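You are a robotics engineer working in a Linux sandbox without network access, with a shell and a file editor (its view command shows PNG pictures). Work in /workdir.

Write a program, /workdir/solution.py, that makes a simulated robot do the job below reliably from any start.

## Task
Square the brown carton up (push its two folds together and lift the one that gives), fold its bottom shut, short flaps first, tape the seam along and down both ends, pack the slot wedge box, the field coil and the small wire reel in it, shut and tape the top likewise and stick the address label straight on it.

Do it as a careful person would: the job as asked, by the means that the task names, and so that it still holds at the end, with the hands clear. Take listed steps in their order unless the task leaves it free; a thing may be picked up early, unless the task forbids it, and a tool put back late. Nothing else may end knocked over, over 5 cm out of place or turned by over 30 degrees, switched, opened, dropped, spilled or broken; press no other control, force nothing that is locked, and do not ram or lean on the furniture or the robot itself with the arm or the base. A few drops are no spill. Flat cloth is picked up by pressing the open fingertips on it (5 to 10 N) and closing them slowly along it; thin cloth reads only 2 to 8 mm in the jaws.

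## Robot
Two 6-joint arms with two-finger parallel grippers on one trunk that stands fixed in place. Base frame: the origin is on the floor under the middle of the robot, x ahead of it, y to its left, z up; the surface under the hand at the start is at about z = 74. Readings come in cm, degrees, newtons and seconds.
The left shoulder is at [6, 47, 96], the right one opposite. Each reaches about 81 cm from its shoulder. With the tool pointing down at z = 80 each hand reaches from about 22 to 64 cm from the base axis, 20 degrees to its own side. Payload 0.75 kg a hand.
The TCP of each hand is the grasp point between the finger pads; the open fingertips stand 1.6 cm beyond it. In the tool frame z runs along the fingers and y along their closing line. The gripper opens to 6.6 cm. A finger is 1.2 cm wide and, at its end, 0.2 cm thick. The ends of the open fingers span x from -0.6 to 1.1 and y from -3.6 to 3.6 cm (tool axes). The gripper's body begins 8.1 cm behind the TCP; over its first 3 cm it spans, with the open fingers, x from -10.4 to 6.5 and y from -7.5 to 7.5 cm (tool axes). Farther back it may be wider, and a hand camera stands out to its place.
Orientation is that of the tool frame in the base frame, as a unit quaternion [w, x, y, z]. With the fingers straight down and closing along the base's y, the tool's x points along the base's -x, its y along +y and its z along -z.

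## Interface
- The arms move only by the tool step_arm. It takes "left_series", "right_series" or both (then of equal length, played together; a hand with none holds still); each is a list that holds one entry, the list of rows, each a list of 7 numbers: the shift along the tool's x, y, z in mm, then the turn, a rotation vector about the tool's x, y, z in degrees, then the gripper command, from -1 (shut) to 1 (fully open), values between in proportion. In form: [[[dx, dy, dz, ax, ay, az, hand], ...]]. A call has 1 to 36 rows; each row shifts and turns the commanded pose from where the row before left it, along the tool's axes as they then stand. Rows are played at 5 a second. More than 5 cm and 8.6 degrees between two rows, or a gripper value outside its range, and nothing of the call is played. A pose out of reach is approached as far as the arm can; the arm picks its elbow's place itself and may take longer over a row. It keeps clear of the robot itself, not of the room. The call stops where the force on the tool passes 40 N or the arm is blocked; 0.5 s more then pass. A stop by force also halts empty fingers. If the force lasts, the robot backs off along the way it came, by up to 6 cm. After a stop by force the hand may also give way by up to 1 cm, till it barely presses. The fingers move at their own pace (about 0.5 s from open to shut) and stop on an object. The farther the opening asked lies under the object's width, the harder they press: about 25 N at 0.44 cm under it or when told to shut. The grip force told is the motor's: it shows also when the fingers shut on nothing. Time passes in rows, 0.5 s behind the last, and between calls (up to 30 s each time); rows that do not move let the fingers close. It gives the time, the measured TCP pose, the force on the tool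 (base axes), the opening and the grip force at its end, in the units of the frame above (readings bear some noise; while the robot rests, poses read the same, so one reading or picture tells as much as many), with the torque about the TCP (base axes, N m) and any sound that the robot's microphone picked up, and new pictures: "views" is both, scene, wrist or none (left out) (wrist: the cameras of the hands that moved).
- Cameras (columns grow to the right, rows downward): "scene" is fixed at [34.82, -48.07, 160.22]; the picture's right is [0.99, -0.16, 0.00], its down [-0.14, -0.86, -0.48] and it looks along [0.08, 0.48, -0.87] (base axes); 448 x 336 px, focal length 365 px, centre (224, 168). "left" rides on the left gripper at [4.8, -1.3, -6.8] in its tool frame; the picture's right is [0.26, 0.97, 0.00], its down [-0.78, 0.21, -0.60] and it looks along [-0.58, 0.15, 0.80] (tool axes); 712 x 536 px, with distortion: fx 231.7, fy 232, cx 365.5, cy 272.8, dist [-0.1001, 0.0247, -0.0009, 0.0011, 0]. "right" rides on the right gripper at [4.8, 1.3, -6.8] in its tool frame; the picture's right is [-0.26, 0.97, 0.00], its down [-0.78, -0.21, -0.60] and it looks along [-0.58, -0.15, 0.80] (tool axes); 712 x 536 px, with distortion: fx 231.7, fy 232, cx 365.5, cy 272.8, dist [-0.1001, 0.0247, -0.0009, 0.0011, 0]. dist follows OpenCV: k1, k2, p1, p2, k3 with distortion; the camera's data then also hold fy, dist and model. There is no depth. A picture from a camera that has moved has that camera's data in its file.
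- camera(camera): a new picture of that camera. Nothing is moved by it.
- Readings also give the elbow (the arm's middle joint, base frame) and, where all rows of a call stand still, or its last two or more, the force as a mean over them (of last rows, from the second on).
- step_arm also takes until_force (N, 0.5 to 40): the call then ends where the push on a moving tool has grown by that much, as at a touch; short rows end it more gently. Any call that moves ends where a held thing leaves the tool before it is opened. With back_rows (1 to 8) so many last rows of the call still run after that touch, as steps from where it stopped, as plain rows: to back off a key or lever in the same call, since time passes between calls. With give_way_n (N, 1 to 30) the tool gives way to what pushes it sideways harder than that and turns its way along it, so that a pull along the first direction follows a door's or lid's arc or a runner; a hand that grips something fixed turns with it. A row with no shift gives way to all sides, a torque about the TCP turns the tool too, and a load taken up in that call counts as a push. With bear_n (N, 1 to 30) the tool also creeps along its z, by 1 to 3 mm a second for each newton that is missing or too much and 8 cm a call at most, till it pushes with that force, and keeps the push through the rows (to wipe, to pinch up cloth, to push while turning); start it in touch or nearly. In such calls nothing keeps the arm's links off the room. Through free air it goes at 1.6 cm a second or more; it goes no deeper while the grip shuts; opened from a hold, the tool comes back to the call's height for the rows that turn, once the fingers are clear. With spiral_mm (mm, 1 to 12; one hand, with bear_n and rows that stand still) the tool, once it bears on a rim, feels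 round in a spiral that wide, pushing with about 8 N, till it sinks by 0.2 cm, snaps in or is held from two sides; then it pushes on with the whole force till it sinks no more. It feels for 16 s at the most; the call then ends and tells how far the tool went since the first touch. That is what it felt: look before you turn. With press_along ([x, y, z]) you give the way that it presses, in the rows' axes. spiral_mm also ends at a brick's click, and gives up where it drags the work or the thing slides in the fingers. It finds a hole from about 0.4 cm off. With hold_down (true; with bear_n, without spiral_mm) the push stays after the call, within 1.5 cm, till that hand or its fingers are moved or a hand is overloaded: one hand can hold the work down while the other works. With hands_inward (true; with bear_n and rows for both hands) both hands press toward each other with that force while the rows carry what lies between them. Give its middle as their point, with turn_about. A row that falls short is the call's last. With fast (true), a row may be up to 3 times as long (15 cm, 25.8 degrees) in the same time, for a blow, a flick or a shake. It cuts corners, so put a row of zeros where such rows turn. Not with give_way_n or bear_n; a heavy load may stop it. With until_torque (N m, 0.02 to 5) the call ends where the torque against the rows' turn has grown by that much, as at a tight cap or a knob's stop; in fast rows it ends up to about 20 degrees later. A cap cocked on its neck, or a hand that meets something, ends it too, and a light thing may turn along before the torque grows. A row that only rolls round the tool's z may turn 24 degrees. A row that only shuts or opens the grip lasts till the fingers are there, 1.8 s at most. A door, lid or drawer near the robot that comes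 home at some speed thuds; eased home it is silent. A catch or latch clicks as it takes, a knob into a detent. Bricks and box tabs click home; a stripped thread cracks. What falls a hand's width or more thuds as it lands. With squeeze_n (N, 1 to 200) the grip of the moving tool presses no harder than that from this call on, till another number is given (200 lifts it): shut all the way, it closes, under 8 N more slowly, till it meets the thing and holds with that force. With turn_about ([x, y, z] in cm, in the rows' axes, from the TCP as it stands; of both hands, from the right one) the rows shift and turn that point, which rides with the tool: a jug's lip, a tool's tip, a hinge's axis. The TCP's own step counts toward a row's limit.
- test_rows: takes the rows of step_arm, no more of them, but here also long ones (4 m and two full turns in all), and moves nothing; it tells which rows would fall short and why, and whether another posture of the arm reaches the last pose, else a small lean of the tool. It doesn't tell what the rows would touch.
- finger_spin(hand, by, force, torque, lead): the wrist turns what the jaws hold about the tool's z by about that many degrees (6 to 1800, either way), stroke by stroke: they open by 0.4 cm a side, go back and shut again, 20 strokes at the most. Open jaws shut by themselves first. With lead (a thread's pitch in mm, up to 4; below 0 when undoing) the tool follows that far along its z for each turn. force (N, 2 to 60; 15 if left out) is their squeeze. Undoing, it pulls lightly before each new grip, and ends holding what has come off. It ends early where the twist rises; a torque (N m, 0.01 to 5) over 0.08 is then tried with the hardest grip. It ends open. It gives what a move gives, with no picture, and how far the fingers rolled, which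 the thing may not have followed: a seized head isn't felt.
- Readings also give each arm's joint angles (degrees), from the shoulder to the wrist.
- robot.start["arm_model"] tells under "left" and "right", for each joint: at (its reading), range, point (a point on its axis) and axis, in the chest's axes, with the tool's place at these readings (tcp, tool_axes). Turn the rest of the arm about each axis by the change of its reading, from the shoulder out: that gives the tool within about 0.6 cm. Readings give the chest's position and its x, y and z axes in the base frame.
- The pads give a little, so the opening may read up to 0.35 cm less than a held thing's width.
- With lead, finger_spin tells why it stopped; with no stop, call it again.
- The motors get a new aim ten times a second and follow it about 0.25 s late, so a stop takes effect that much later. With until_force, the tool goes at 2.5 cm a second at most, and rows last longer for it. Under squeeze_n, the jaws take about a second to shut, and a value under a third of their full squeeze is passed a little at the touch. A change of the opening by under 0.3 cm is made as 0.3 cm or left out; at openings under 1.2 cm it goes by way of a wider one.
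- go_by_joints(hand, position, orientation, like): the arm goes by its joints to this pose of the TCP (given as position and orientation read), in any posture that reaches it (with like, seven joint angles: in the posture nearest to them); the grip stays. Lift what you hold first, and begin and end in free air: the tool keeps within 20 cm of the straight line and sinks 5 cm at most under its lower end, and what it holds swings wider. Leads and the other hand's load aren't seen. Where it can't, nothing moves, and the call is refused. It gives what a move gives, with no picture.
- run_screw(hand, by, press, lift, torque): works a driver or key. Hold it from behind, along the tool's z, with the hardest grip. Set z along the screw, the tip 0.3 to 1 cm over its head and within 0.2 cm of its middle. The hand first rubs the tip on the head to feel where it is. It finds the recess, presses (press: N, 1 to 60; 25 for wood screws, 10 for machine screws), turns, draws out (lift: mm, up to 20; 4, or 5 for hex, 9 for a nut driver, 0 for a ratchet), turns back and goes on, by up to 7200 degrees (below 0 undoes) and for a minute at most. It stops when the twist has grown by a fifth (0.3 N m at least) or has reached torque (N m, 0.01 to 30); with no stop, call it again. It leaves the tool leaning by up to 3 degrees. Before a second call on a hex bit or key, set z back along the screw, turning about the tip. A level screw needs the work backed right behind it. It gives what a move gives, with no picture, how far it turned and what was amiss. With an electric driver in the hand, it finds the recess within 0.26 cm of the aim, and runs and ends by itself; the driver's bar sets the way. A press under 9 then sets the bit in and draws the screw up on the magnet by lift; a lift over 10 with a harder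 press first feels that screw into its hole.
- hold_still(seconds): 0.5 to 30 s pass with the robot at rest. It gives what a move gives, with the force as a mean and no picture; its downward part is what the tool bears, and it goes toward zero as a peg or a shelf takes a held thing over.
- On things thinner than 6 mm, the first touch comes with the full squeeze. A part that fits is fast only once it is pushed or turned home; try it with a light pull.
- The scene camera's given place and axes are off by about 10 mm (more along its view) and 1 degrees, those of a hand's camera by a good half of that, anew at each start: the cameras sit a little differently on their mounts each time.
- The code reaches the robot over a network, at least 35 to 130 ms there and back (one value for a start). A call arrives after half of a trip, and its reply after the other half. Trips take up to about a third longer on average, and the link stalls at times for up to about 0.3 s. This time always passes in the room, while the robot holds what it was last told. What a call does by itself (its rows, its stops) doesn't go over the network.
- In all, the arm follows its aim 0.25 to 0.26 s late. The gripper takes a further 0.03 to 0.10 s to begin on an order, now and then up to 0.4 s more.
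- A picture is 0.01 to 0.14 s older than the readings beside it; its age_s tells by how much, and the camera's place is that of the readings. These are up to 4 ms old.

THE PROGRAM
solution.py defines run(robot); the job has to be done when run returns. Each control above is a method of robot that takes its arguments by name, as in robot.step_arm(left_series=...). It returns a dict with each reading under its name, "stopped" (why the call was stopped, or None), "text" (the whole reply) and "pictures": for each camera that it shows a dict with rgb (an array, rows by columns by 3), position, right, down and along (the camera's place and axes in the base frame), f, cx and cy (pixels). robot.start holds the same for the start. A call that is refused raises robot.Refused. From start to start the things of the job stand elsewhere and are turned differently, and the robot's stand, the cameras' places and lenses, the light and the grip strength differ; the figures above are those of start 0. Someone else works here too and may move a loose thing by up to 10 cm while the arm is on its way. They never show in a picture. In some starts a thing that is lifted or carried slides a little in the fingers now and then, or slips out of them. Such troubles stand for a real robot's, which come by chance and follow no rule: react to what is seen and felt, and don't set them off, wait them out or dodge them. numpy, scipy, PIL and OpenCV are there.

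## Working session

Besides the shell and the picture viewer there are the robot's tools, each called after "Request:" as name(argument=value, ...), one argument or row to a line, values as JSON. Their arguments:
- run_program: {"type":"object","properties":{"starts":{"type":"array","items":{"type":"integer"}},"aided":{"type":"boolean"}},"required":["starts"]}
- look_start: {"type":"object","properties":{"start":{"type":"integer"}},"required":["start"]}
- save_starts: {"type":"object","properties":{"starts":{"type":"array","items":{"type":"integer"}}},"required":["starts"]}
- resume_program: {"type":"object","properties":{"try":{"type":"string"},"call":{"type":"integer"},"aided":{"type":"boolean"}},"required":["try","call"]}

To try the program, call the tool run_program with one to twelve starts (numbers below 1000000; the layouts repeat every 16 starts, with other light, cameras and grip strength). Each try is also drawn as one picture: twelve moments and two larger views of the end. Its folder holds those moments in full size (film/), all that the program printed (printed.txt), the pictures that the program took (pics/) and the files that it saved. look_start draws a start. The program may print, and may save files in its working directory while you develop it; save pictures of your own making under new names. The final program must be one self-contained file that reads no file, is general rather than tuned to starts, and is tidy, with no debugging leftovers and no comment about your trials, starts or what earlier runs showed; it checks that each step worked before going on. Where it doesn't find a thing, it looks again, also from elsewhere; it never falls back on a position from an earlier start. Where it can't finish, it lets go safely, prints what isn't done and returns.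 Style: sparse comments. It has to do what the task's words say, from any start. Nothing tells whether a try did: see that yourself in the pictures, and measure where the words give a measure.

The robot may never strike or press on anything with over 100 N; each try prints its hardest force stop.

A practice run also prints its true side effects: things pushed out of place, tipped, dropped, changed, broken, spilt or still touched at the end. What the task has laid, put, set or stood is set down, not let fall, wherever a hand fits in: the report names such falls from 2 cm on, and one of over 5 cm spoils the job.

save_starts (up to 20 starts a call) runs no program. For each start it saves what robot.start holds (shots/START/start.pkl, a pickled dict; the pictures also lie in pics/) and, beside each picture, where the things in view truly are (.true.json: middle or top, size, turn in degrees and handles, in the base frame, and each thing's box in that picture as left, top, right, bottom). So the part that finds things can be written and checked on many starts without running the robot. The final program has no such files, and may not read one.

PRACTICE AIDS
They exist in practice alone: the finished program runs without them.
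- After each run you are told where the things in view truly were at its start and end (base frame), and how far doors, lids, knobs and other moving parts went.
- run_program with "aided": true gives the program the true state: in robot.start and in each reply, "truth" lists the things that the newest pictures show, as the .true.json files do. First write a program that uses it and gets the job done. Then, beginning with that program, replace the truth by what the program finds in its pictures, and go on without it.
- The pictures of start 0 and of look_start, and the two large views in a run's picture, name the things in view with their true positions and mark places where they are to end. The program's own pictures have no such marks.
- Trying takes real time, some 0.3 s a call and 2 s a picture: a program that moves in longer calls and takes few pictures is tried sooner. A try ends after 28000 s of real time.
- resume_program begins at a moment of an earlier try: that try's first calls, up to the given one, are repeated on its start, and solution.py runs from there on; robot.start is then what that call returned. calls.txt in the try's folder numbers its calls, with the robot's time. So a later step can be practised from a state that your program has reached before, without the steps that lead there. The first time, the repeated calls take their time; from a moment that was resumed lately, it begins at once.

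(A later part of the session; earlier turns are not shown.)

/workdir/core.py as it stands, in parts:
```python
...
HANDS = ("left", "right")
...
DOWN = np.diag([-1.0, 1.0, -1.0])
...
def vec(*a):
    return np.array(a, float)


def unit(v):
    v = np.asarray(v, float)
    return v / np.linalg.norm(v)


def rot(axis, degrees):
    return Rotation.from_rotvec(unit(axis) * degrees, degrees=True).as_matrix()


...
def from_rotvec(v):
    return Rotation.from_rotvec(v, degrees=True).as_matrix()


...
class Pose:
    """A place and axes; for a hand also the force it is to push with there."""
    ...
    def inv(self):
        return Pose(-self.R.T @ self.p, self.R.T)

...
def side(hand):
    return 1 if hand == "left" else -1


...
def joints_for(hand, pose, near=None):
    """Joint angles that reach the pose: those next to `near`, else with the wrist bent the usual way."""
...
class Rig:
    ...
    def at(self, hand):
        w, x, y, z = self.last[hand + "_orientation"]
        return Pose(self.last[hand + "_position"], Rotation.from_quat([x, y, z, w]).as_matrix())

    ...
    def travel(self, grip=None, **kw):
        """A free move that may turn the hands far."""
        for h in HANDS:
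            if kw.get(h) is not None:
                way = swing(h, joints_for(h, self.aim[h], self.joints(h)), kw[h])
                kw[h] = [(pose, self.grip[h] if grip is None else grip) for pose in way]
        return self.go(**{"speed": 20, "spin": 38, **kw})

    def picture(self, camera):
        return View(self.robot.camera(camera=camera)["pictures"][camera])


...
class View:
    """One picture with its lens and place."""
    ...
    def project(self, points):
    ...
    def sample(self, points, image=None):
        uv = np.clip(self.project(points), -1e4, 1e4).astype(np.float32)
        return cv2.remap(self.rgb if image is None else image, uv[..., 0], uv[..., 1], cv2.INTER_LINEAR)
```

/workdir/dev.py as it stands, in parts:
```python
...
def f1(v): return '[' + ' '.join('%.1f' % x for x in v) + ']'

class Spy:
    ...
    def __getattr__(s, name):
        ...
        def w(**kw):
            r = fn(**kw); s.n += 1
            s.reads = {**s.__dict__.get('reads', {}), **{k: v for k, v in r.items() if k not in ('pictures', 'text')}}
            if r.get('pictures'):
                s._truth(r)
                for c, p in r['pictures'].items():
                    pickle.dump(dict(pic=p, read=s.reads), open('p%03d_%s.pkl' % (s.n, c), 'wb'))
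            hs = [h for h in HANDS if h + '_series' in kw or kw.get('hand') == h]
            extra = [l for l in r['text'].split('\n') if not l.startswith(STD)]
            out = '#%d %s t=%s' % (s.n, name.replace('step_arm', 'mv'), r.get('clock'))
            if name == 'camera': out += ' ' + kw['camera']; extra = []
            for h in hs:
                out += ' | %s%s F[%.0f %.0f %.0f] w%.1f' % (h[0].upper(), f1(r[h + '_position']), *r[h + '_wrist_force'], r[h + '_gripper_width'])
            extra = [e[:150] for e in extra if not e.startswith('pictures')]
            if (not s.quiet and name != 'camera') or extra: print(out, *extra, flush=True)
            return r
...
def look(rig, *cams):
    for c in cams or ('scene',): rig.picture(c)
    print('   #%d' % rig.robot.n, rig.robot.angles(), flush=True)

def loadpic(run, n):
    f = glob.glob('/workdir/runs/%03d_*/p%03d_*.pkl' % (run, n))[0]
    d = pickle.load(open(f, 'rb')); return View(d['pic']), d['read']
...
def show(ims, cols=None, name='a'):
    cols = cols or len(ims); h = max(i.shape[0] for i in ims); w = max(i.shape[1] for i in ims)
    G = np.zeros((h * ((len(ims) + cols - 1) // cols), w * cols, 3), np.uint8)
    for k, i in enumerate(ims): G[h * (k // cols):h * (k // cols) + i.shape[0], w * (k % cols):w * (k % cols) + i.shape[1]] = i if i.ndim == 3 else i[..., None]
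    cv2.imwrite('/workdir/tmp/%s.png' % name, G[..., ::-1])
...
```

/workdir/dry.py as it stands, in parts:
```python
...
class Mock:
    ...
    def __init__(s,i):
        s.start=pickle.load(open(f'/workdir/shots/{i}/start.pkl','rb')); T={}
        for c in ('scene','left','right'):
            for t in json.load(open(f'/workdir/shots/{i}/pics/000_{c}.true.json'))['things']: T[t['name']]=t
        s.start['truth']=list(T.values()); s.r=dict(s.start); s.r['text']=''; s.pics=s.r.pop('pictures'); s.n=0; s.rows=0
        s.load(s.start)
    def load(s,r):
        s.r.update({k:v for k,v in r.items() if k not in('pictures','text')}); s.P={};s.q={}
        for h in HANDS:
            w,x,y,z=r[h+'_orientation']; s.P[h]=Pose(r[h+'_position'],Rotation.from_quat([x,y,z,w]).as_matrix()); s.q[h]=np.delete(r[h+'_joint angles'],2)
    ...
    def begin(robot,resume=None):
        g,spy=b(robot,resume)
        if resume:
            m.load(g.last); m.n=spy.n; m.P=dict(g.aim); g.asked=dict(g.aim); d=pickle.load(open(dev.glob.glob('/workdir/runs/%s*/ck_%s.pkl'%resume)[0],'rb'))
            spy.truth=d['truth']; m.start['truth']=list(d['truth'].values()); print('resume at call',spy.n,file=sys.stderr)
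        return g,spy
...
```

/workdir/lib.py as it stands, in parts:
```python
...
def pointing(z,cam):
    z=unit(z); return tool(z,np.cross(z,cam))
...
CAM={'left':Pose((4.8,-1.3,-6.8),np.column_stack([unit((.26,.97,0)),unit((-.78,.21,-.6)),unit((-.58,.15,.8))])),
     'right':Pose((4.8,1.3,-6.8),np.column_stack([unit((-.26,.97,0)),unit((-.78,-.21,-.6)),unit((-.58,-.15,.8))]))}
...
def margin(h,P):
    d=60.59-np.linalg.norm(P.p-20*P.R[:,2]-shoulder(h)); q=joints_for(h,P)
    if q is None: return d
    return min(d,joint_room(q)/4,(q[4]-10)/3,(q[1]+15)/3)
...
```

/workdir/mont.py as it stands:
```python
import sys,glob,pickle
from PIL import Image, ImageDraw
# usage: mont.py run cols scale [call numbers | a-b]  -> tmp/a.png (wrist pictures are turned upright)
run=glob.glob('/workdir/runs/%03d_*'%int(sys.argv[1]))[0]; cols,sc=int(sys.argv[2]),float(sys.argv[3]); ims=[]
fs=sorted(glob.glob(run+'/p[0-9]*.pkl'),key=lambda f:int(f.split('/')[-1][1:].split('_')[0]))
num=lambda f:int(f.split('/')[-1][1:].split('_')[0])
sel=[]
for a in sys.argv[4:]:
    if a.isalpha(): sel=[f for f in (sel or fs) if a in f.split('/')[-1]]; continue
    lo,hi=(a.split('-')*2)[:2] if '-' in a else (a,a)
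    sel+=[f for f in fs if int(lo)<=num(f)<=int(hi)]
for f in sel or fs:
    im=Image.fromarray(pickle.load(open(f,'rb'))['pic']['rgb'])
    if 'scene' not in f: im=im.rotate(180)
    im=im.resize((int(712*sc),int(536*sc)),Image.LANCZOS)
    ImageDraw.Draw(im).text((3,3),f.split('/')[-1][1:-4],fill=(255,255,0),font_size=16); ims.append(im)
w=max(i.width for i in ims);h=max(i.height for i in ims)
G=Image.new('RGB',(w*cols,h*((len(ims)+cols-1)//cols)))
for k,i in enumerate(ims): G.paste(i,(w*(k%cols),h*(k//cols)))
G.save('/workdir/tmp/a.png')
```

View /workdir/tmp/a.png

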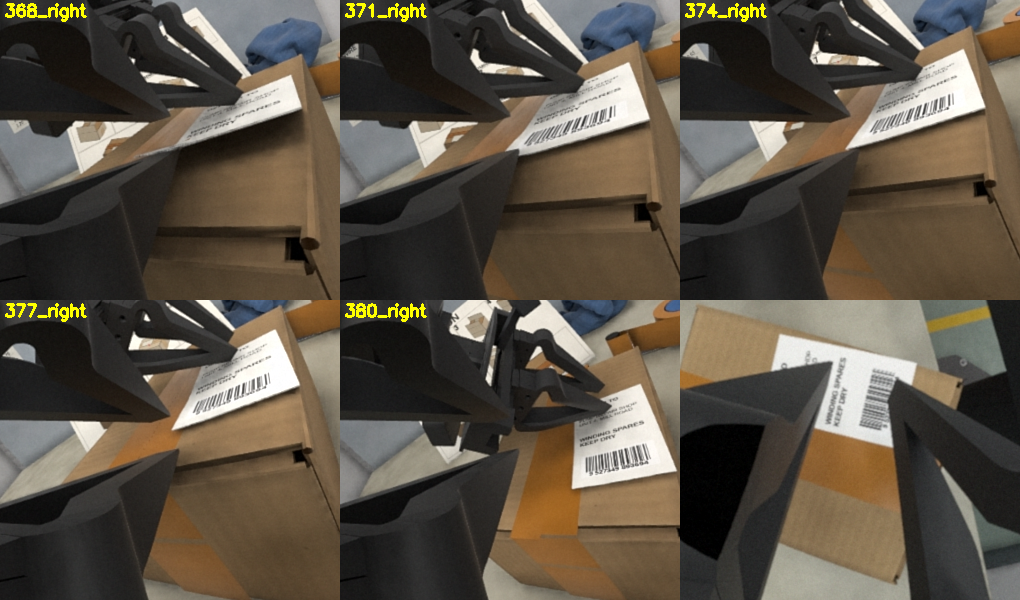

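```bash
cd /workdir
python3 - <<'EOF'
from dev import *
ims=[]
for i in range(16):
    s=pickle.load(open(f'shots/{i}/start.pkl','rb')); im=np.ascontiguousarray(s['pictures']['scene']['rgb']); cv2.putText(im,str(i),(4,16),0,.55,(255,255,0),2); ims.append(im)
show(ims,4)
EOF
```

```text
(no output)
```

View /workdir/tmp/a.png

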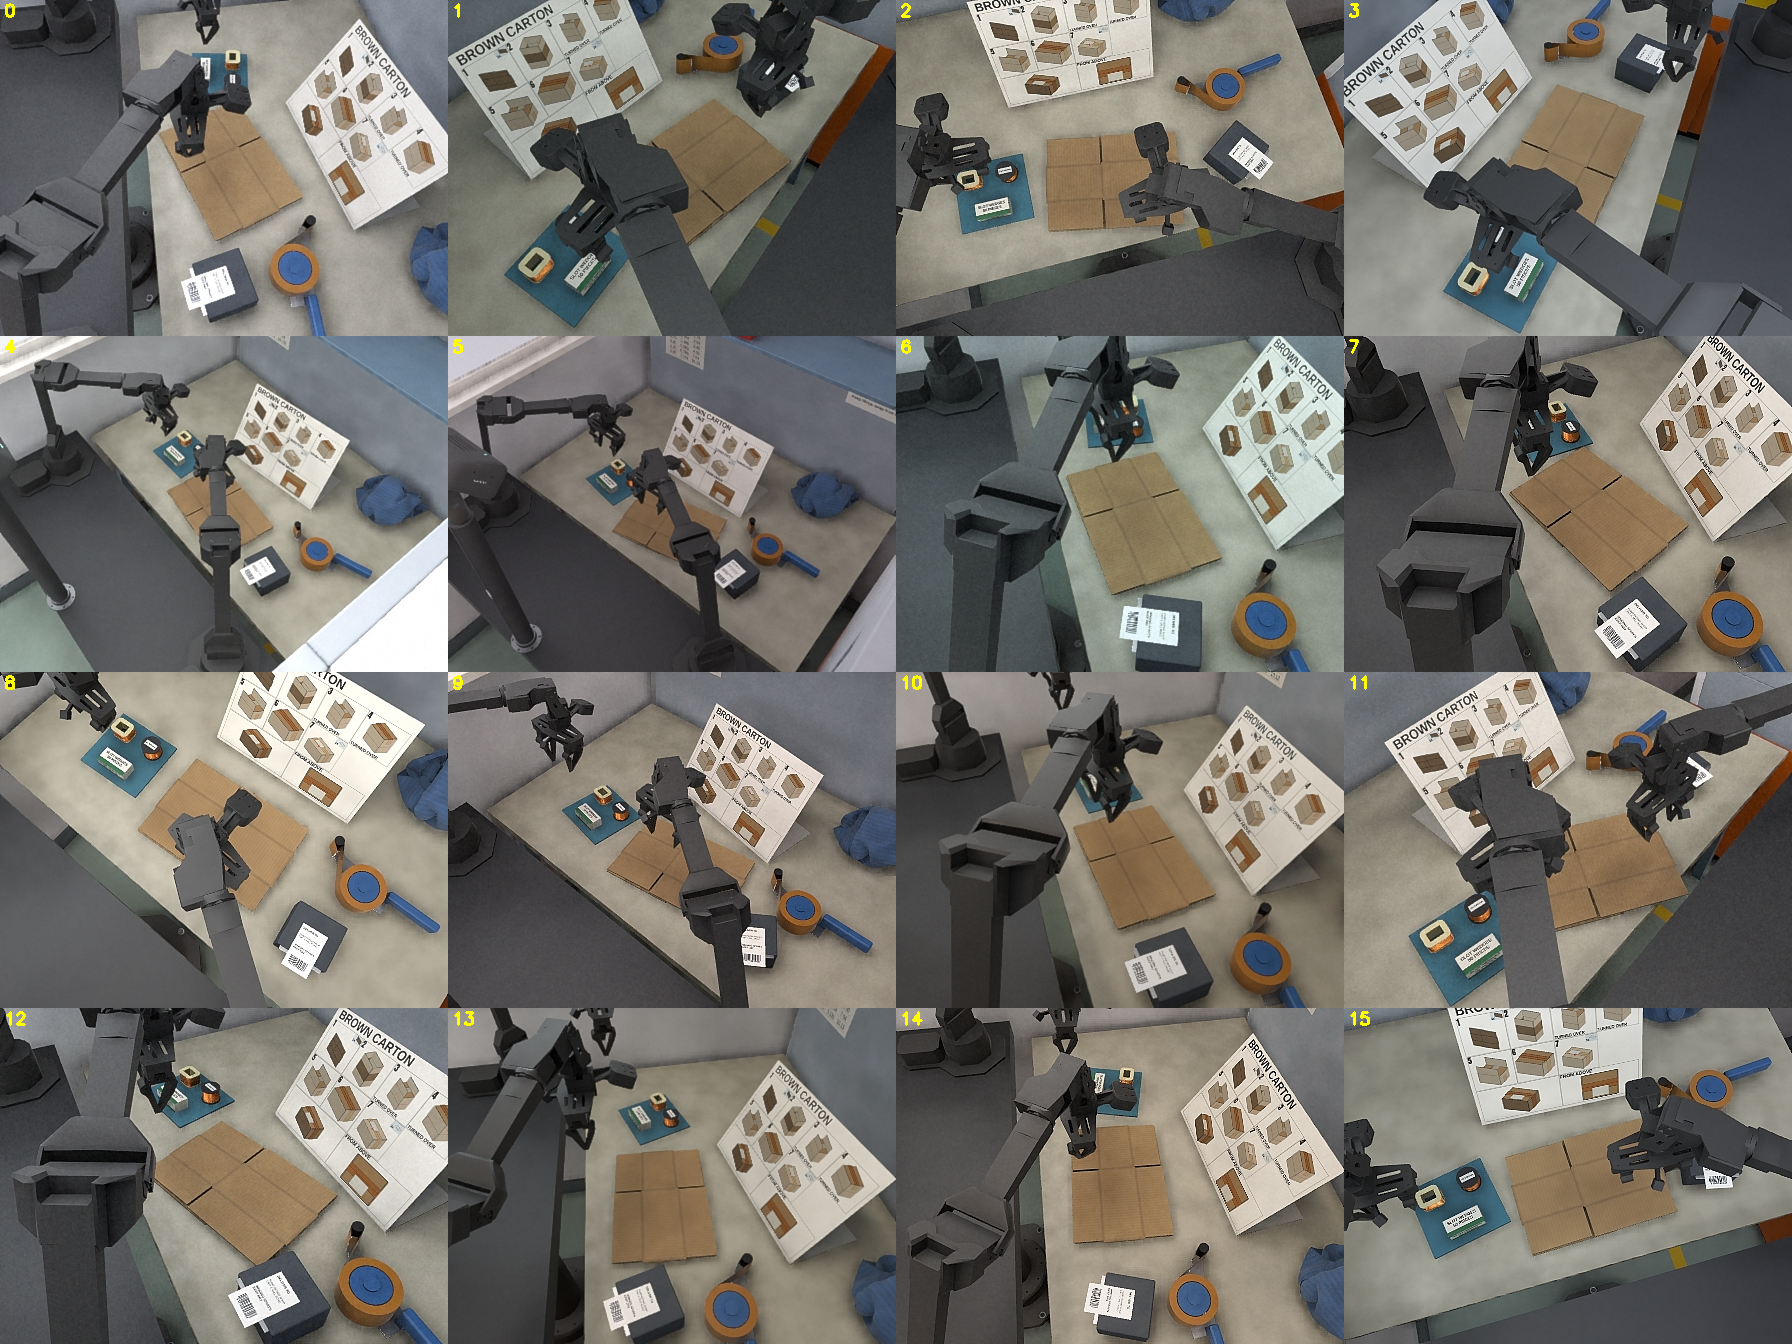

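```bash
cd /workdir && python3 - <<'EOF'
from lib import *
import json
def T(i):
    D={}
    for c in ('scene','left','right'):
        for t in json.load(open(f'shots/{i}/pics/000_{c}.true.json'))['things']: D[t['name']]=t
    return D
def corners(t): 
    P=Pose(t['centre'],rot(Z,t['yaw'])); a,b,_=t['size']; return P@np.array([[sx*a/2,sy*b/2,0] for sx in(-1,1) for sy in (-1,1)])
for i in range(16):
    D=T(i); s='%2d'%i
    for k in ('brown carton','packing board','slot wedge box','field coil','small wire reel','label feeder','blue tape gun'):
        t=D.get(k); s+=' | '+('%.0f,%.0f %d'%(*t['centre'][:2],t['yaw']) if t else '-')
    if 'packing board' in D: c=corners(D['packing board']); s+=' B'+f1(c[c[:,1].argmin()][:2])+f1(c[c[:,0].argmin()][:2])
    if 'label feeder' in D: c=corners(D['label feeder']); s+=' F'+f1(c[c[:,1].argmax()][:2])
    print(s)
print({k:t['size'] for k,t in D.items()})
EOF
```

```text
 0 | 42,6 -72 | 47,31 -101 | 42,32 -101 | 52,35 -101 | 50,25 -101 | 37,-33 -80 | - B[53.9 19.8][36.3 23.2] F[42.2 -25.8]
 1 | 42,8 -103 | 48,33 -88 | 44,32 -88 | 52,38 -88 | 53,28 -88 | 40,-32 -101 | - B[39.7 22.9][39.1 41.9] F[35.3 -24.8]
 2 | 42,7 -101 | 45,31 -91 | 40,31 -91 | 50,36 -91 | 49,26 -91 | 39,-34 -56 | - B[54.0 21.6][36.0 22.0] F[40.6 -25.5]
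 3 | 46,7 -94 | 48,32 -95 | 44,32 -95 | 53,36 -95 | 52,27 -95 | 37,-33 -100 | - B[56.6 21.7][38.7 23.2] F[32.2 -26.0]
 4 | 43,7 -97 | 48,30 -88 | 43,30 -88 | 52,35 -88 | 52,25 -88 | 37,-32 -100 | - B[39.1 20.4][38.5 39.4] F[31.8 -24.6]
 5 | 42,6 -79 | 47,30 -99 | 42,31 -99 | 52,34 -99 | 50,24 -99 | 40,-32 -102 | - B[54.4 19.3][36.6 22.1] F[35.2 -25.4]
 6 | 42,7 -86 | 47,32 -100 | 42,33 -100 | 52,37 -100 | 50,27 -100 | - | - B[53.8 21.6][36.1 24.7]
 7 | 43,8 -73 | 46,31 -90 | 41,31 -90 | 50,36 -90 | 50,26 -90 | 40,-30 -77 | - B[37.2 21.4][37.2 40.4] F[44.0 -22.3]
 8 | 46,7 -86 | 48,33 -86 | 43,32 -86 | 51,38 -86 | 52,28 -86 | 39,-33 -82 | - B[39.2 22.6][37.9 41.5] F[43.6 -25.9]
 9 | 45,8 -81 | 46,33 -99 | 42,34 -99 | 51,37 -99 | 50,28 -99 | 38,-29 -56 | - B[53.6 22.5][35.8 25.3] F[39.5 -21.0]
10 | 44,7 -88 | - | 41,31 -87 | 50,36 -87 | 50,26 -87 | 39,-32 -89 | - F[44.7 -25.7]
11 | - | 46,33 -100 | 42,34 -100 | 52,37 -100 | 50,28 -100 | 40,-33 -101 | 56,-36 89 B[53.7 22.4][36.0 25.5] F[35.8 -25.9]
12 | 42,7 -70 | 46,34 -77 | 42,33 -77 | 49,40 -77 | 52,30 -77 | 38,-29 -90 | - B[39.7 23.1][35.4 41.6] F[32.1 -23.2]
13 | 44,6 -95 | 46,33 -72 | 41,31 -72 | 48,38 -72 | 51,29 -72 | 37,-30 -77 | - B[40.1 20.8][34.2 38.9] F[41.6 -22.5]
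14 | 45,8 -94 | 48,33 -106 | 43,34 -106 | 53,37 -106 | 50,27 -106 | 40,-33 -109 | - B[53.5 21.5][36.2 26.4] F[36.4 -25.6]
15 | 42,7 -88 | 46,30 -78 | 41,30 -78 | 49,36 -78 | 51,26 -78 | 40,-30 -102 | - B[38.7 19.3][34.7 37.9] F[35.6 -22.4]Traceback (most recent call last):
  File "<stdin>", line 17, in <module>
KeyError: 'size'
```

```bash
cd /workdir && python3 - <<'EOF'
from lib import *
ims=[]
for i,c in ((0,'right'),(1,'left'),(4,'right'),(6,'left'),(5,'left'),(13,'right')):
    s=pickle.load(open(f'shots/{i}/start.pkl','rb')); ims.append(cv2.resize(s['pictures'][c]['rgb'],None,fx=.7,fy=.7,interpolation=cv2.INTER_AREA))
show(ims,3)
EOF
```

```text
(no output)
```

View /workdir/tmp/a.png

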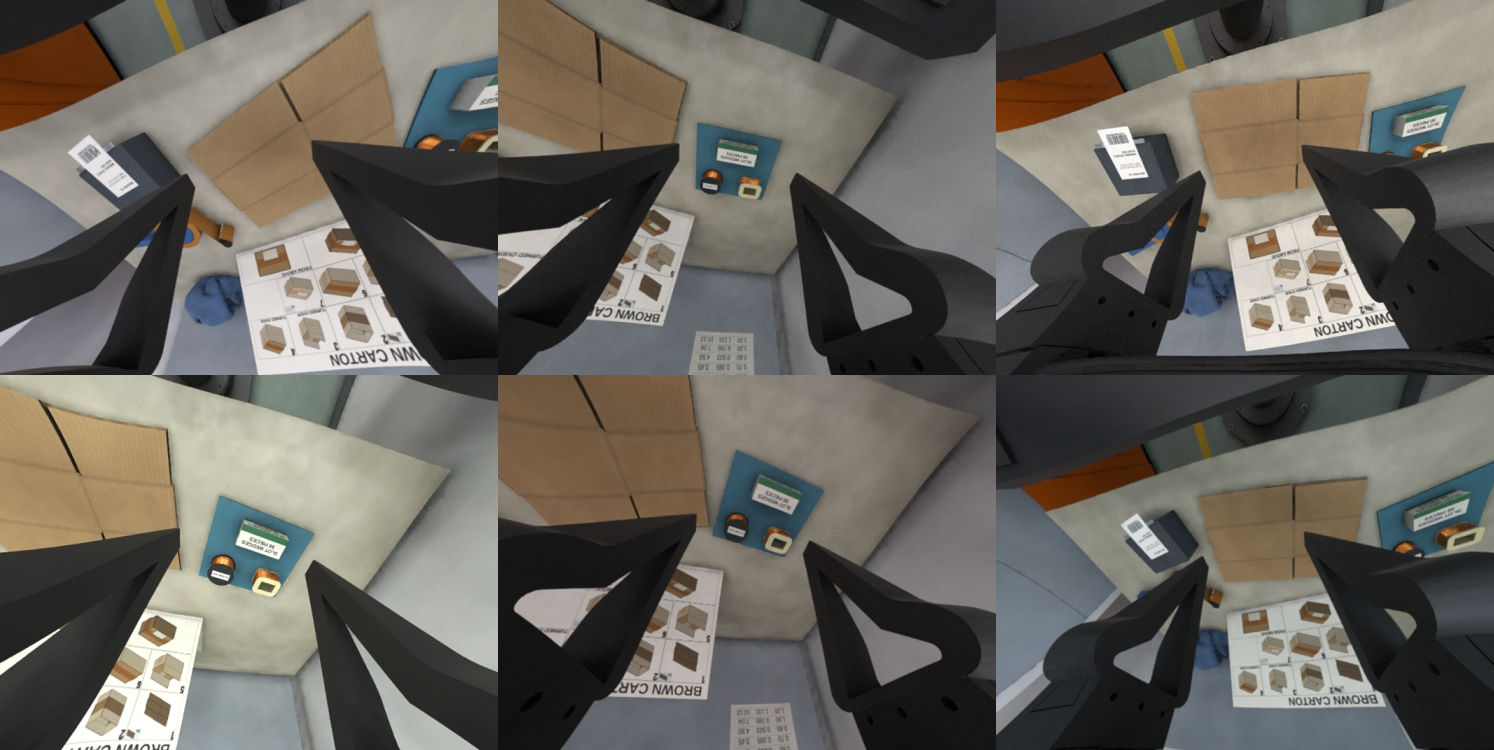

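```bash
cd /workdir && python3 - <<'EOF'
from lib import *
import json
def chroma(rgb):
    L=np.log(cv2.GaussianBlur(rgb.astype(np.float32),(0,0),.7)+6); return np.dstack([L[...,0]-L[...,2],L[...,1]-(L[...,0]+L[...,2])/2,L.mean(2)])
np.set_printoptions(precision=2)
for i in range(0,16,2):
    s=pickle.load(open(f'shots/{i}/start.pkl','rb')); D={}
    for c in ('scene','left','right'):
        for t in json.load(open(f'shots/{i}/pics/000_{c}.true.json'))['things']: D[t['name']]=t
    for c in ('scene','right'):
        v=View(s['pictures'][c]); C=chroma(v.rgb)
        G=np.stack(np.meshgrid(np.arange(24,60,.5),np.arange(-50,50,.5),[74.]),-1)[:,:,0]
        S=v.sample(G,C).reshape(-1,3); S=S[S[:,2]>np.log(70)]; m=np.median(S,0)
        for k in (.2,.1,.05,.05): m=np.median(S[np.linalg.norm(S[:,:2]-m[:2],axis=1)<k],0)
        P=Pose(D['brown carton']['centre'],rot(Z,D['brown carton']['yaw']))
        S=v.sample(P@np.stack(np.meshgrid(np.arange(-8,22,.5),np.arange(-10,10,.5),[.7]),-1)[:,:,0],C).reshape(-1,3)-m
        b=np.median(S[S[:,0]>.2],0); d=np.median(S[S[:,0]<.1],0) if (S[:,0]<.1).sum()>50 else None
        print(i,c,'table',m[:2],int(np.exp(m[2])),'carton',b,'robot',d)
EOF
```

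```text
0 scene table [0.07 0.02] 173 carton [ 0.38  0.03 -0.27] robot [-0.09 -0.03 -1.01]
0 right table [0.08 0.02] 155 carton [ 0.38  0.03 -0.27] robot [-0.03 -0.03 -1.25]
2 scene table [0.12 0.04] 156 carton [ 0.39  0.02 -0.28] robot [-0.12 -0.03 -0.8 ]
2 right table [0.07 0.04] 144 carton [ 0.39  0.02 -0.3 ] robot [-0.06 -0.03 -1.22]
4 scene table [0.11 0.04] 167 carton [ 0.38  0.02 -0.27] robot [-0.12 -0.04 -0.59]
4 right table [0.12 0.03] 161 carton [ 0.39  0.02 -0.28] robot [-0.01 -0.02 -1.06]
6 scene table [0.03 0.07] 154 carton [ 0.38  0.02 -0.24] robot None
6 right table [0.17 0.05] 167 carton [ 0.39  0.02 -0.28] robot [-0.02 -0.03 -1.21]
8 scene table [0.13 0.03] 178 carton [ 0.38  0.02 -0.23] robot [-0.13 -0.03 -0.63]
8 right table [0.15 0.04] 158 carton [ 0.38  0.02 -0.25] robot [-0.04 -0.02 -1.28]
10 scene table [0.18 0.03] 136 carton [ 0.4   0.03 -0.25] robot None
10 right table [0.16 0.04] 151 carton [ 0.39  0.03 -0.28] robot [-0.02 -0.02 -1.15]
12 scene table [0.1  0.03] 159 carton [ 0.39  0.02 -0.25] robot None
12 right table [0.14 0.04] 155 carton [ 0.39  0.02 -0.27] robot [-0.01 -0.03 -1.32]
14 scene table [0.19 0.03] 155 carton [ 0.39  0.03 -0.3 ] robot [-0.09 -0.03 -1.03]
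14 right table [0.19 0.02] 176 carton [ 0.39  0.02 -0.3 ] robot [ 0.02 -0.03 -1.27]
```

```bash
cd /workdir && cat > vis.py <<'EOF'
from core import *

TABLE = 74.0


def ramp(v, lo, hi):
    return np.clip((v - lo) / (hi - lo), 0, 1).astype(np.float32)


def tones(rgb):
    """Per pixel: warmth (red over blue), greenness and lightness, all logarithmic."""
    L = np.log(cv2.GaussianBlur(rgb.astype(np.float32), (0, 0), 0.7) + 6)
    return np.dstack([L[..., 0] - L[..., 2], L[..., 1] - (L[..., 0] + L[..., 2]) / 2, L.mean(2)])


def table_tone(view):
    grid = np.stack(np.meshgrid(np.arange(24, 60, 0.5), np.arange(-55, 55, 0.5), [TABLE]), -1)[:, :, 0]
    s = view.sample(grid, tones(view.rgb)).reshape(-1, 3)
    s = s[(s[:, 2] > np.log(75)) & (np.abs(s[:, 0] - 0.1) < 0.22)]
    tone = np.median(s, 0)
    for spread in (0.1, 0.05, 0.05):
        tone = np.median(s[np.linalg.norm(s[:, :2] - tone[:2], axis=1) < spread], 0)
    return tone


COLOURS = {
    "card": lambda w, g, l: ramp(w, 0.12, 0.28) * ramp(g, -0.16, -0.1),
    "orange": lambda w, g, l: ramp(w, 0.55, 0.7) * ramp(g, -0.16, -0.1),
    "blue": lambda w, g, l: ramp(-w, 0.45, 0.7) * ramp(-g, -0.12, -0.06),
    "teal": lambda w, g, l: ramp(-w, 0.35, 0.6) * ramp(g, 0.06, 0.12),
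    "white": lambda w, g, l: ramp(l, 0.12, 0.28) * ramp(-w, -0.08, -0.02),
    "hidden": lambda w, g, l: (((l < -0.75) & (w < 0.17) & (w > -0.4))
                               | ((l < -0.35) & (w < -0.07) & (w > -0.25))).astype(np.float32),
}


class Shot(View):
    """A view whose colours are taken against the table's and whose place a fit may correct."""

    def __init__(self, pic, white, pivot, slip, doubt):
        super().__init__(pic)
        self.told, self.maps = self.pose, {}
        self.pivot = self.pose.p if pivot is None else pivot
        self.tone = tones(self.rgb) - (table_tone(self) if white is None else white)
        self.expected, self.doubt = np.array(slip, float), np.array(doubt, float)
        self.correct(self.expected)

    def correct(self, slip):
        self.slip, Q = np.array(slip, float), from_rotvec(slip[3:])
        self.pose = Pose(self.pivot + slip[:3] + Q @ (self.told.p - self.pivot), Q @ self.told.R)

    def map(self, name):
        if name not in self.maps:
            self.maps[name] = COLOURS[name](*np.moveaxis(self.tone, 2, 0))
        return self.maps[name]

    def read(self, name, pixels, outside=0.0):
        uv = np.clip(pixels, -1e4, 1e4).astype(np.float32)
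        return cv2.remap(self.map(name), uv[..., 0], uv[..., 1], cv2.INTER_LINEAR, borderValue=outside)


class Outline:
    """Points along the border that some faces of one colour have in a view."""

    def __init__(self, shot, faces, step):
        corners = np.concatenate(faces)
        a = np.arange(len(corners))
        starts = np.cumsum([0] + [len(f) for f in faces])
        b = np.concatenate([np.roll(a[i:j], -1) for i, j in zip(starts, starts[1:])])
        count = np.ceil(np.linalg.norm(corners[a] - corners[b], axis=1) / step + 1e-6).astype(int)
        self.a, self.b = np.repeat(a, count), np.repeat(b, count)
        self.t = np.concatenate([(np.arange(n) + 0.5) / n for n in count])[:, None]
        rim = shot.project(self.points(faces, self.t - 0.5 / np.repeat(count, count)[:, None]))
        mask = np.zeros(shot.rgb.shape[:2], np.uint8)
        for i, j in zip(starts, starts[1:]):
            ring = rim[(self.a >= i) & (self.a < j)]
            cv2.fillPoly(mask, [np.int32(np.clip(ring, -3000, 3000) * 8)], 255, shift=3)
        points = self.points(faces)
        uv = shot.project(points)
        along = shot.project(self.points(faces, self.t + 0.01)) - uv
        normal = along[:, ::-1] * (1, -1) / (np.linalg.norm(along, axis=1, keepdims=True) + 1e-9)
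        probe = np.float32(np.clip(uv[:, None] + normal[:, None] * vec(-2.5, 2.5)[:, None], -1e4, 1e4))
        one, other = cv2.remap(mask, probe[..., 0], probe[..., 1], cv2.INTER_NEAREST).T > 0
        depth = (shot.pose.inv() @ points)[:, 2]
        keep = (one != other) & (depth > 2) & np.all((uv > 5) & (uv < vec(*mask.shape[::-1]) - 6), 1)
        self.normal = (normal * np.where(one, 1, -1)[:, None])[keep]
        self.a, self.b, self.t, self.uv = self.a[keep], self.b[keep], self.t[keep], uv[keep]
        self.scale = shot.K[0, 0] / np.linalg.norm(points[keep] - shot.pose.p, axis=1)

    def points(self, faces, t=None):
        corners, t = np.concatenate(faces), self.t if t is None else t
        return corners[self.a] * (1 - t) + corners[self.b] * t

    def match(self, shot, colour, reach, hidden):
        """Pixels from each point to the colour's edge, whether one was found, and whether it could be seen."""
        w, most = 3, int(min(60, reach * self.scale.max())) + 2
        line = self.uv[:, None] + self.normal[:, None] * np.arange(-most - w + 0.5, most + w + 3)[:, None]
        total = np.pad(np.cumsum(shot.read(colour, line), 1), ((0, 0), (1, 0)))
        blind = np.pad(np.cumsum(shot.read(hidden, line, 1.0), 1), ((0, 0), (1, 0)))
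        at = np.arange(w, 2 * most + w + 1)
        off = (at - most - w) / (reach * self.scale[:, None] + 2)
        step = (2 * total[:, at] - total[:, at - w] - total[:, at + w]) / w
        step[(blind[:, at + w + 3] - blind[:, at] > 2.5) | (np.abs(off) > 1)] = 0
        rows, best = np.arange(len(line)), np.argmax(step - 0.3 * off ** 2, 1)
        shift = best - most - w + total[rows, best + 2 * w] - total[rows, best]
        found = step[rows, best] > 0.5
        return shift, found, found | (blind[:, most + 2 * w + 3] - blind[:, most] < 2.5)


def search(shot, model, values, radius, turns):
    """The place (values[:3]: x, y, turn) within radius where the model's outline fits the view best."""
    cell = max(0.7, radius / 13)
    grid = np.stack(np.meshgrid(*[np.arange(-radius, radius + 0.01, cell)] * 2, [0]), -1).reshape(-1, 3)
    best = (-np.inf, values)
    for turn in turns:
        tried = values + np.eye(len(values))[2] * turn
        score, count = -0.02 * np.linalg.norm(grid, axis=1) ** 2 / radius, 0
        for faces, colour, hidden in model(tried):
            line = Outline(shot, faces, 1.6)
            if len(line.t):
                uv = shot.project(line.points(faces) + grid[:, None])
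                gap = line.normal * (0.9 * cell * line.scale[:, None] + 1)
                clear = 1 - np.maximum(shot.read(hidden, uv - gap, 1.0), shot.read(hidden, uv + gap, 1.0))
                score = score + (clear * (shot.read(colour, uv - gap) - shot.read(colour, uv + gap) - 0.2)).sum(1)
                count += len(line.t)
        if count and score.max() > best[0]:
            best = (score.max(), tried + np.pad(grid[score.argmax(), :2], (0, len(values) - 2)))
    return best[1]


def refine(shots, model, values, expected, doubt, reaches=(2.5, 2, 1.5, 1.2, 0.8, 0.6, 0.5)):
    """Fit the model's values and each view's slip to the edges. Gives the values and, per view, how well they fit."""
    values, n = np.array(values, float), len(values)
    free = np.flatnonzero(doubt)
    for reach in reaches:
        parts = model(values)
        nudged = [model(values + 0.05 * np.eye(n)[i]) for i in free]
        weight = 1 / np.concatenate([np.array(doubt)[free]] + [s.doubt for s in shots])
        rows, misses, grades = [], [], []
        for k, shot in enumerate(shots):
            good = visible = 0
            for j, (faces, colour, hidden) in enumerate(parts):
                line = Outline(shot, faces, 0.7)
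                if not len(line.t):
                    continue
                shift, found, seen = line.match(shot, colour, reach, hidden)
                across = lambda points: ((shot.project(points) - line.uv) * line.normal).sum(1) / 0.05
                J, points, slip = np.zeros((len(shift), len(weight))), line.points(faces), shot.slip
                for i, other in enumerate(nudged):
                    J[:, i] = across(line.points(other[j][0]))
                for i in range(6):
                    shot.correct(slip + 0.05 * np.eye(6)[i])
                    J[:, len(free) + 6 * k + i] = across(points)
                shot.correct(slip)
                noise = 0.25 * line.scale + 1.2
                rows.append((J / noise[:, None])[found])
                misses.append((shift / noise)[found])
                good, visible = good + (found & (np.abs(shift) < 1.3 * noise)).sum(), visible + seen.sum()
            grades.append((good, good / max(visible, 1)))
        if not rows:
            break
        J, miss, step = np.vstack(rows), np.concatenate(misses), np.zeros(len(weight))
        pull = np.concatenate([(expected - values)[free]] + [s.expected - s.slip for s in shots])
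        for soft in (3 * reach, 1.5 * reach, reach, reach):
            trust = 1 / (1 + ((miss - J @ step) / soft) ** 2)
            step = np.linalg.solve(J.T @ (J * trust[:, None]) + np.diag(weight ** 2),
                                   J.T @ (miss * trust) + weight ** 2 * pull)
        values[free] += step[:len(free)]
        for k, shot in enumerate(shots):
            shot.correct(shot.slip + step[len(free) + 6 * k:][:6])
    return values, grades


# ---------------------------------------------------------------- shapes

LONG, WIDE, HIGH, SHORT_FLAP, LONG_FLAP = 10.65, 7.65, 5.1, 6.8, 7.55


def placed(values, z=0.0):
    return Pose((values[0], values[1], z), rot(Z, values[2]))


def cuboid(lo, hi):
    c = np.array([[x, y, z] for x in (lo[0], hi[0]) for y in (lo[1], hi[1]) for z in (lo[2], hi[2])])
    return [c[list(i)] for i in ((0, 1, 3, 2), (4, 5, 7, 6), (0, 1, 5, 4), (2, 3, 7, 6), (0, 2, 6, 4), (1, 3, 7, 5))]


def tube(skew, upper, lower):
    """Faces of the carton about its middle: x along it, z through it. Flaps (+x, +y, -x, -y): degrees inward."""
    s = np.radians(skew)
    long, wide = vec(LONG + 0.15, 0, 0), (WIDE + 0.15) * vec(np.sin(s), np.cos(s), 0)
    ring = [long - wide, long + wide, wide - long, -long - wide]
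    faces = []
    for i in range(4):
        a, b = ring[i], ring[(i + 1) % 4]
        faces.append(np.array([a - HIGH * Z, b - HIGH * Z, b + HIGH * Z, a + HIGH * Z]))
        along = unit(b - a)
        a, b = a + 0.35 * along, b - 0.35 * along
        for up, angles in ((Z, upper), (-Z, lower)):
            t = np.radians(angles[i])
            out = (LONG_FLAP if i % 2 else SHORT_FLAP) * (np.cos(t) * up + np.sin(t) * np.cross(Z, along))
            faces.append(np.array([a, b, b + out, a + out]) + HIGH * up)
    return faces


def flat_carton(v):
    frame = placed(v)
    return [([frame @ f for f in cuboid((-18.15, -12.6, TABLE + 0.3), (18.15, 12.6, TABLE + 0.7))], "card", "hidden")]


def lying_carton(v, lower=0):
    """Values: x, y, turn (90: its length runs along y), skew. The end toward the robot is open."""
    frame = placed(v, TABLE + 0.1 + (WIDE + 0.15) * np.cos(np.radians(v[3]))) @ Pose(R=rot(X, -90))
    return [([frame @ f for f in tube(-v[3], [0] * 4, [lower] * 4)], "card", "hidden")]


def standing_carton(v, lower=0):
    """Values: x, y, turn, skew and the four upper flaps."""
    frame = placed(v, TABLE + HIGH + (0.15 if lower else LONG_FLAP + 0.05))
    return [([frame @ f for f in tube(v[3], v[4:8], [lower] * 4)], "card", "hidden")]
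EOF
cat > vdev.py <<'EOF'
from lib import *
from vis import *
import json
WR=(.8,.8,.8,3,3,3); SC=(.7,.7,1,.7,.7,.7)
def truth0(i):
    D={}
    for c in ('scene','left','right'):
        for t in json.load(open(f'/workdir/shots/{i}/pics/000_{c}.true.json'))['things']: D[t['name']]=t
    return D
_W={}
def white(i,c):
    if (i,c) not in _W: _W[i,c]=table_tone(View(pickle.load(open(f'/workdir/shots/{i}/start.pkl','rb'))['pictures'][c]))
    return _W[i,c]
def shot0(i,c):
    s=pickle.load(open(f'/workdir/shots/{i}/start.pkl','rb'))
    return Shot(s['pictures'][c],None,None if c=='scene' else vec(*s[c+'_position']),np.zeros(6),SC if c=='scene' else WR)
def shotr(run,n):
    f=glob.glob('/workdir/runs/%03d_*/p%03d_*.pkl'%(run,n))[0]; d=pickle.load(open(f,'rb')); c=f.split('_')[-1][:-4]; i=int(f.split('start')[1].split('/')[0])
    s=Shot(d['pic'],white(i,c) if i<16 else None,None if c=='scene' else vec(*d['read'][c+'_position']),np.zeros(6),SC if c=='scene' else WR)
    s.reads=d['read']; s.cam=c; s.truth={t['name'].replace('brown carton ',''):t for t in d['read'].get('truth',[])}; return s
def draw(s,model,v,sc=1,text=''):
    im=np.ascontiguousarray(s.rgb.copy())
    for faces,col,hid in model(v):
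        L=Outline(s,faces,.7)
        if not len(L.t): continue
        sh,f,seen=L.match(s,col,.5,hid)
        for u,a,b in zip(L.uv,f,seen): cv2.circle(im,(int(round(u[0])),int(round(u[1]))),1,(0,255,0) if a else (255,0,0) if b else (0,128,255),-1)
    im=cv2.resize(im,(int(712*sc),int(536*sc)),interpolation=cv2.INTER_AREA); cv2.putText(im,text,(4,16),0,.5,(255,255,0),2); return im
EOF
python3 - <<'EOF'
from vdev import *
ims=[]
for i in range(16):
    D=truth0(i); t=D['brown carton']; P=Pose(t['centre'],rot(Z,t['yaw'])); tv=vec(*(P@vec(7.5,0,0))[:2],t['yaw']+180)
    out='%2d'%i; t0=time.time()
    S=[shot0(i,c) for c in ('scene','left','right')]
    v=search(S[2],flat_carton,vec(43,0,90),12,np.arange(-36,37,6))
    v,gr=refine(S,flat_carton,v,v,(10,10,30))
    print(i,'err',f1(v-tv),[(int(a),round(float(b),2)) for a,b in gr],*[f1(s.slip) for s in S],'%.1fs'%(time.time()-t0))
    if i in (1,4): ims+=[draw(s,flat_carton,v,.7) for s in S]
show(ims,3)
EOF
```

```text
0 err [-1.1 1.0 0.2] [(586, 0.99), (144, 0.91), (562, 0.98)] [0.2 -0.9 0.3 0.4 0.8 -0.4] [-0.6 0.5 0.3 -2.0 1.3 2.0] [0.3 0.7 -0.4 2.3 3.8 -2.1] 0.3s
1 err [-2.0 -0.4 -1.9] [(110, 0.34), (258, 1.0), (612, 0.98)] [0.7 0.1 0.0 0.3 -1.0 0.6] [-0.3 0.8 -0.3 2.1 -0.5 -1.1] [-0.6 -0.9 -0.7 -1.0 -1.8 -1.6] 0.3s
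2 err [-0.5 0.5 1.0] [(566, 0.98), (336, 1.0), (596, 0.99)] [0.2 -0.3 2.8 -0.7 0.2 -0.5] [-0.5 0.6 0.1 -0.9 2.4 -1.0] [0.3 -0.1 0.8 -0.7 0.4 2.6] 0.3s
3 err [-0.6 0.8 -1.0] [(496, 0.98), (250, 0.99), (582, 0.99)] [0.1 -0.1 -0.5 0.7 0.4 -0.1] [-0.3 0.1 -0.3 -3.9 -0.8 0.0] [0.2 0.1 0.5 1.1 2.6 0.5] 0.3s
4 err [-0.2 0.4 0.6] [(428, 0.9), (390, 0.91), (602, 1.0)] [-0.2 -0.9 1.3 -0.0 0.4 -0.6] [0.5 1.8 -0.6 2.8 1.9 0.5] [-0.2 -0.6 1.0 5.7 4.6 1.4] 0.3s
5 err [0.4 -0.1 0.5] [(416, 0.9), (140, 0.39), (612, 0.98)] [0.5 -0.2 0.9 0.2 -0.3 -1.0] [-0.9 0.0 0.1 1.8 1.8 -2.4] [0.3 0.2 1.8 0.9 4.0 0.8] 0.3s
6 err [-0.2 0.8 -1.7] [(694, 0.99), (234, 0.97), (592, 0.98)] [-0.6 -1.2 0.1 1.3 0.7 0.5] [0.1 1.8 -1.1 1.2 1.1 -3.4] [0.7 -0.2 -0.4 1.3 -0.4 0.2] 0.3s
7 err [-0.3 0.7 -0.2] [(700, 0.99), (338, 0.99), (574, 0.99)] [-0.0 -1.0 0.2 1.1 1.5 -0.6] [-1.3 0.2 0.5 -0.5 -2.6 0.2] [1.3 1.1 0.8 -2.2 3.1 -3.6] 0.3s
8 err [-0.9 1.5 -0.1] [(592, 0.95), (0, 0.0), (514, 0.98)] [0.3 -0.6 -0.1 0.2 0.8 -0.0] [0.0 0.0 0.0 0.0 0.0 0.0] [-0.4 0.7 0.7 -1.3 -3.6 -3.1] 0.3s
9 err [-0.0 0.2 -0.4] [(448, 0.93), (318, 0.98), (608, 0.99)] [0.2 -0.3 1.3 0.6 0.4 -0.8] [-0.6 0.4 0.8 -0.8 1.1 1.5] [0.3 -0.1 0.4 3.4 4.6 0.4] 0.3s
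10 err [-0.1 0.4 0.3] [(674, 0.98), (480, 1.0), (592, 0.99)] [-0.4 -0.5 -0.9 0.9 0.9 -0.1] [0.0 0.3 1.3 -0.2 -0.7 -1.2] [0.5 0.3 0.0 1.5 0.8 6.8] 0.3sTraceback (most recent call last):
  File "<stdin>", line 4, in <module>
KeyError: 'brown carton'
```

View /workdir/tmp/a.png

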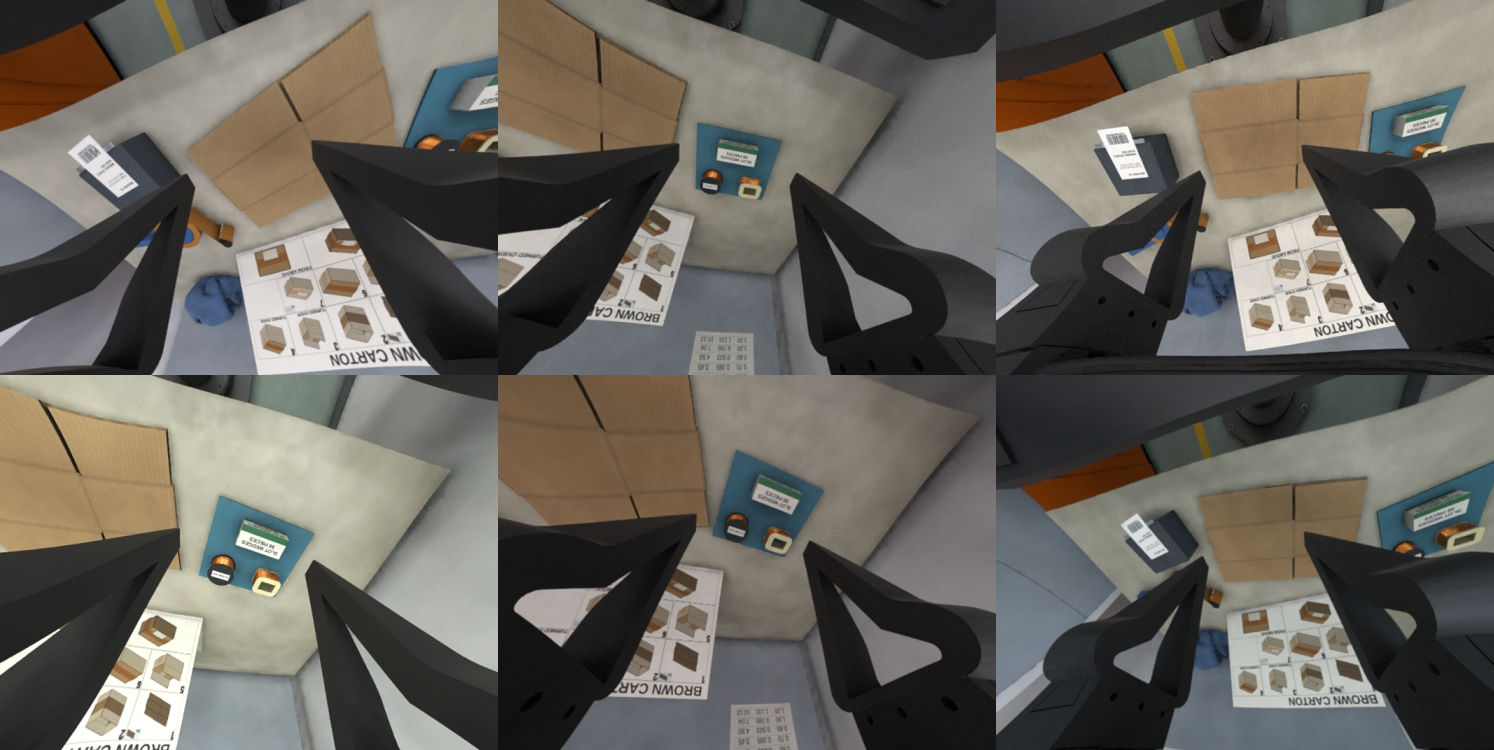

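```bash
cd /workdir && cat > exp.py <<'EOF'
from lib import *
def run(robot):
    g,spy=begin(robot); spy.quiet=True; rng=np.random.default_rng(1)
    look(g,'scene','left','right')
    park={h:Pose((34,side(h)*36,102),DOWN) for h in HANDS}
    g.travel(**park)
    for h in HANDS:
        out=[]
        while len(out)<16:
            lean=rng.uniform(0,55); az=rng.uniform(0,360); z=rot(rot(Z,az)@Y,lean)@-Z
            R=pointing(z,rot(Z,rng.uniform(0,360))@X); P=Pose((rng.uniform(28,50),rng.uniform(-18,18),rng.uniform(90,100)),R)
            C=P@CAM[h]; d=C.inv()@vec(43,0,74)
            if margin(h,P)<2 or (P.p-20*z)[0]<17 or (P.p-20*z)[0]>52: continue
            if abs(d[0]/d[2])<.35 and -.55<d[1]/d[2]<-.1 and d[2]>0: out.append(P)
        out.sort(key=lambda P:joints_for(h,P)[5])
        for P in out:
            try: g.travel(**{h:P})
            except Failed as e: print(e); continue
            g.picture(h)
        g.travel(**{h:park[h]})
    look(g,'scene')
EOF
python3 dry.py 8 2>&1 | cut -c1-150 | tail
```

```text
dry ok: calls 72 rows 488
```

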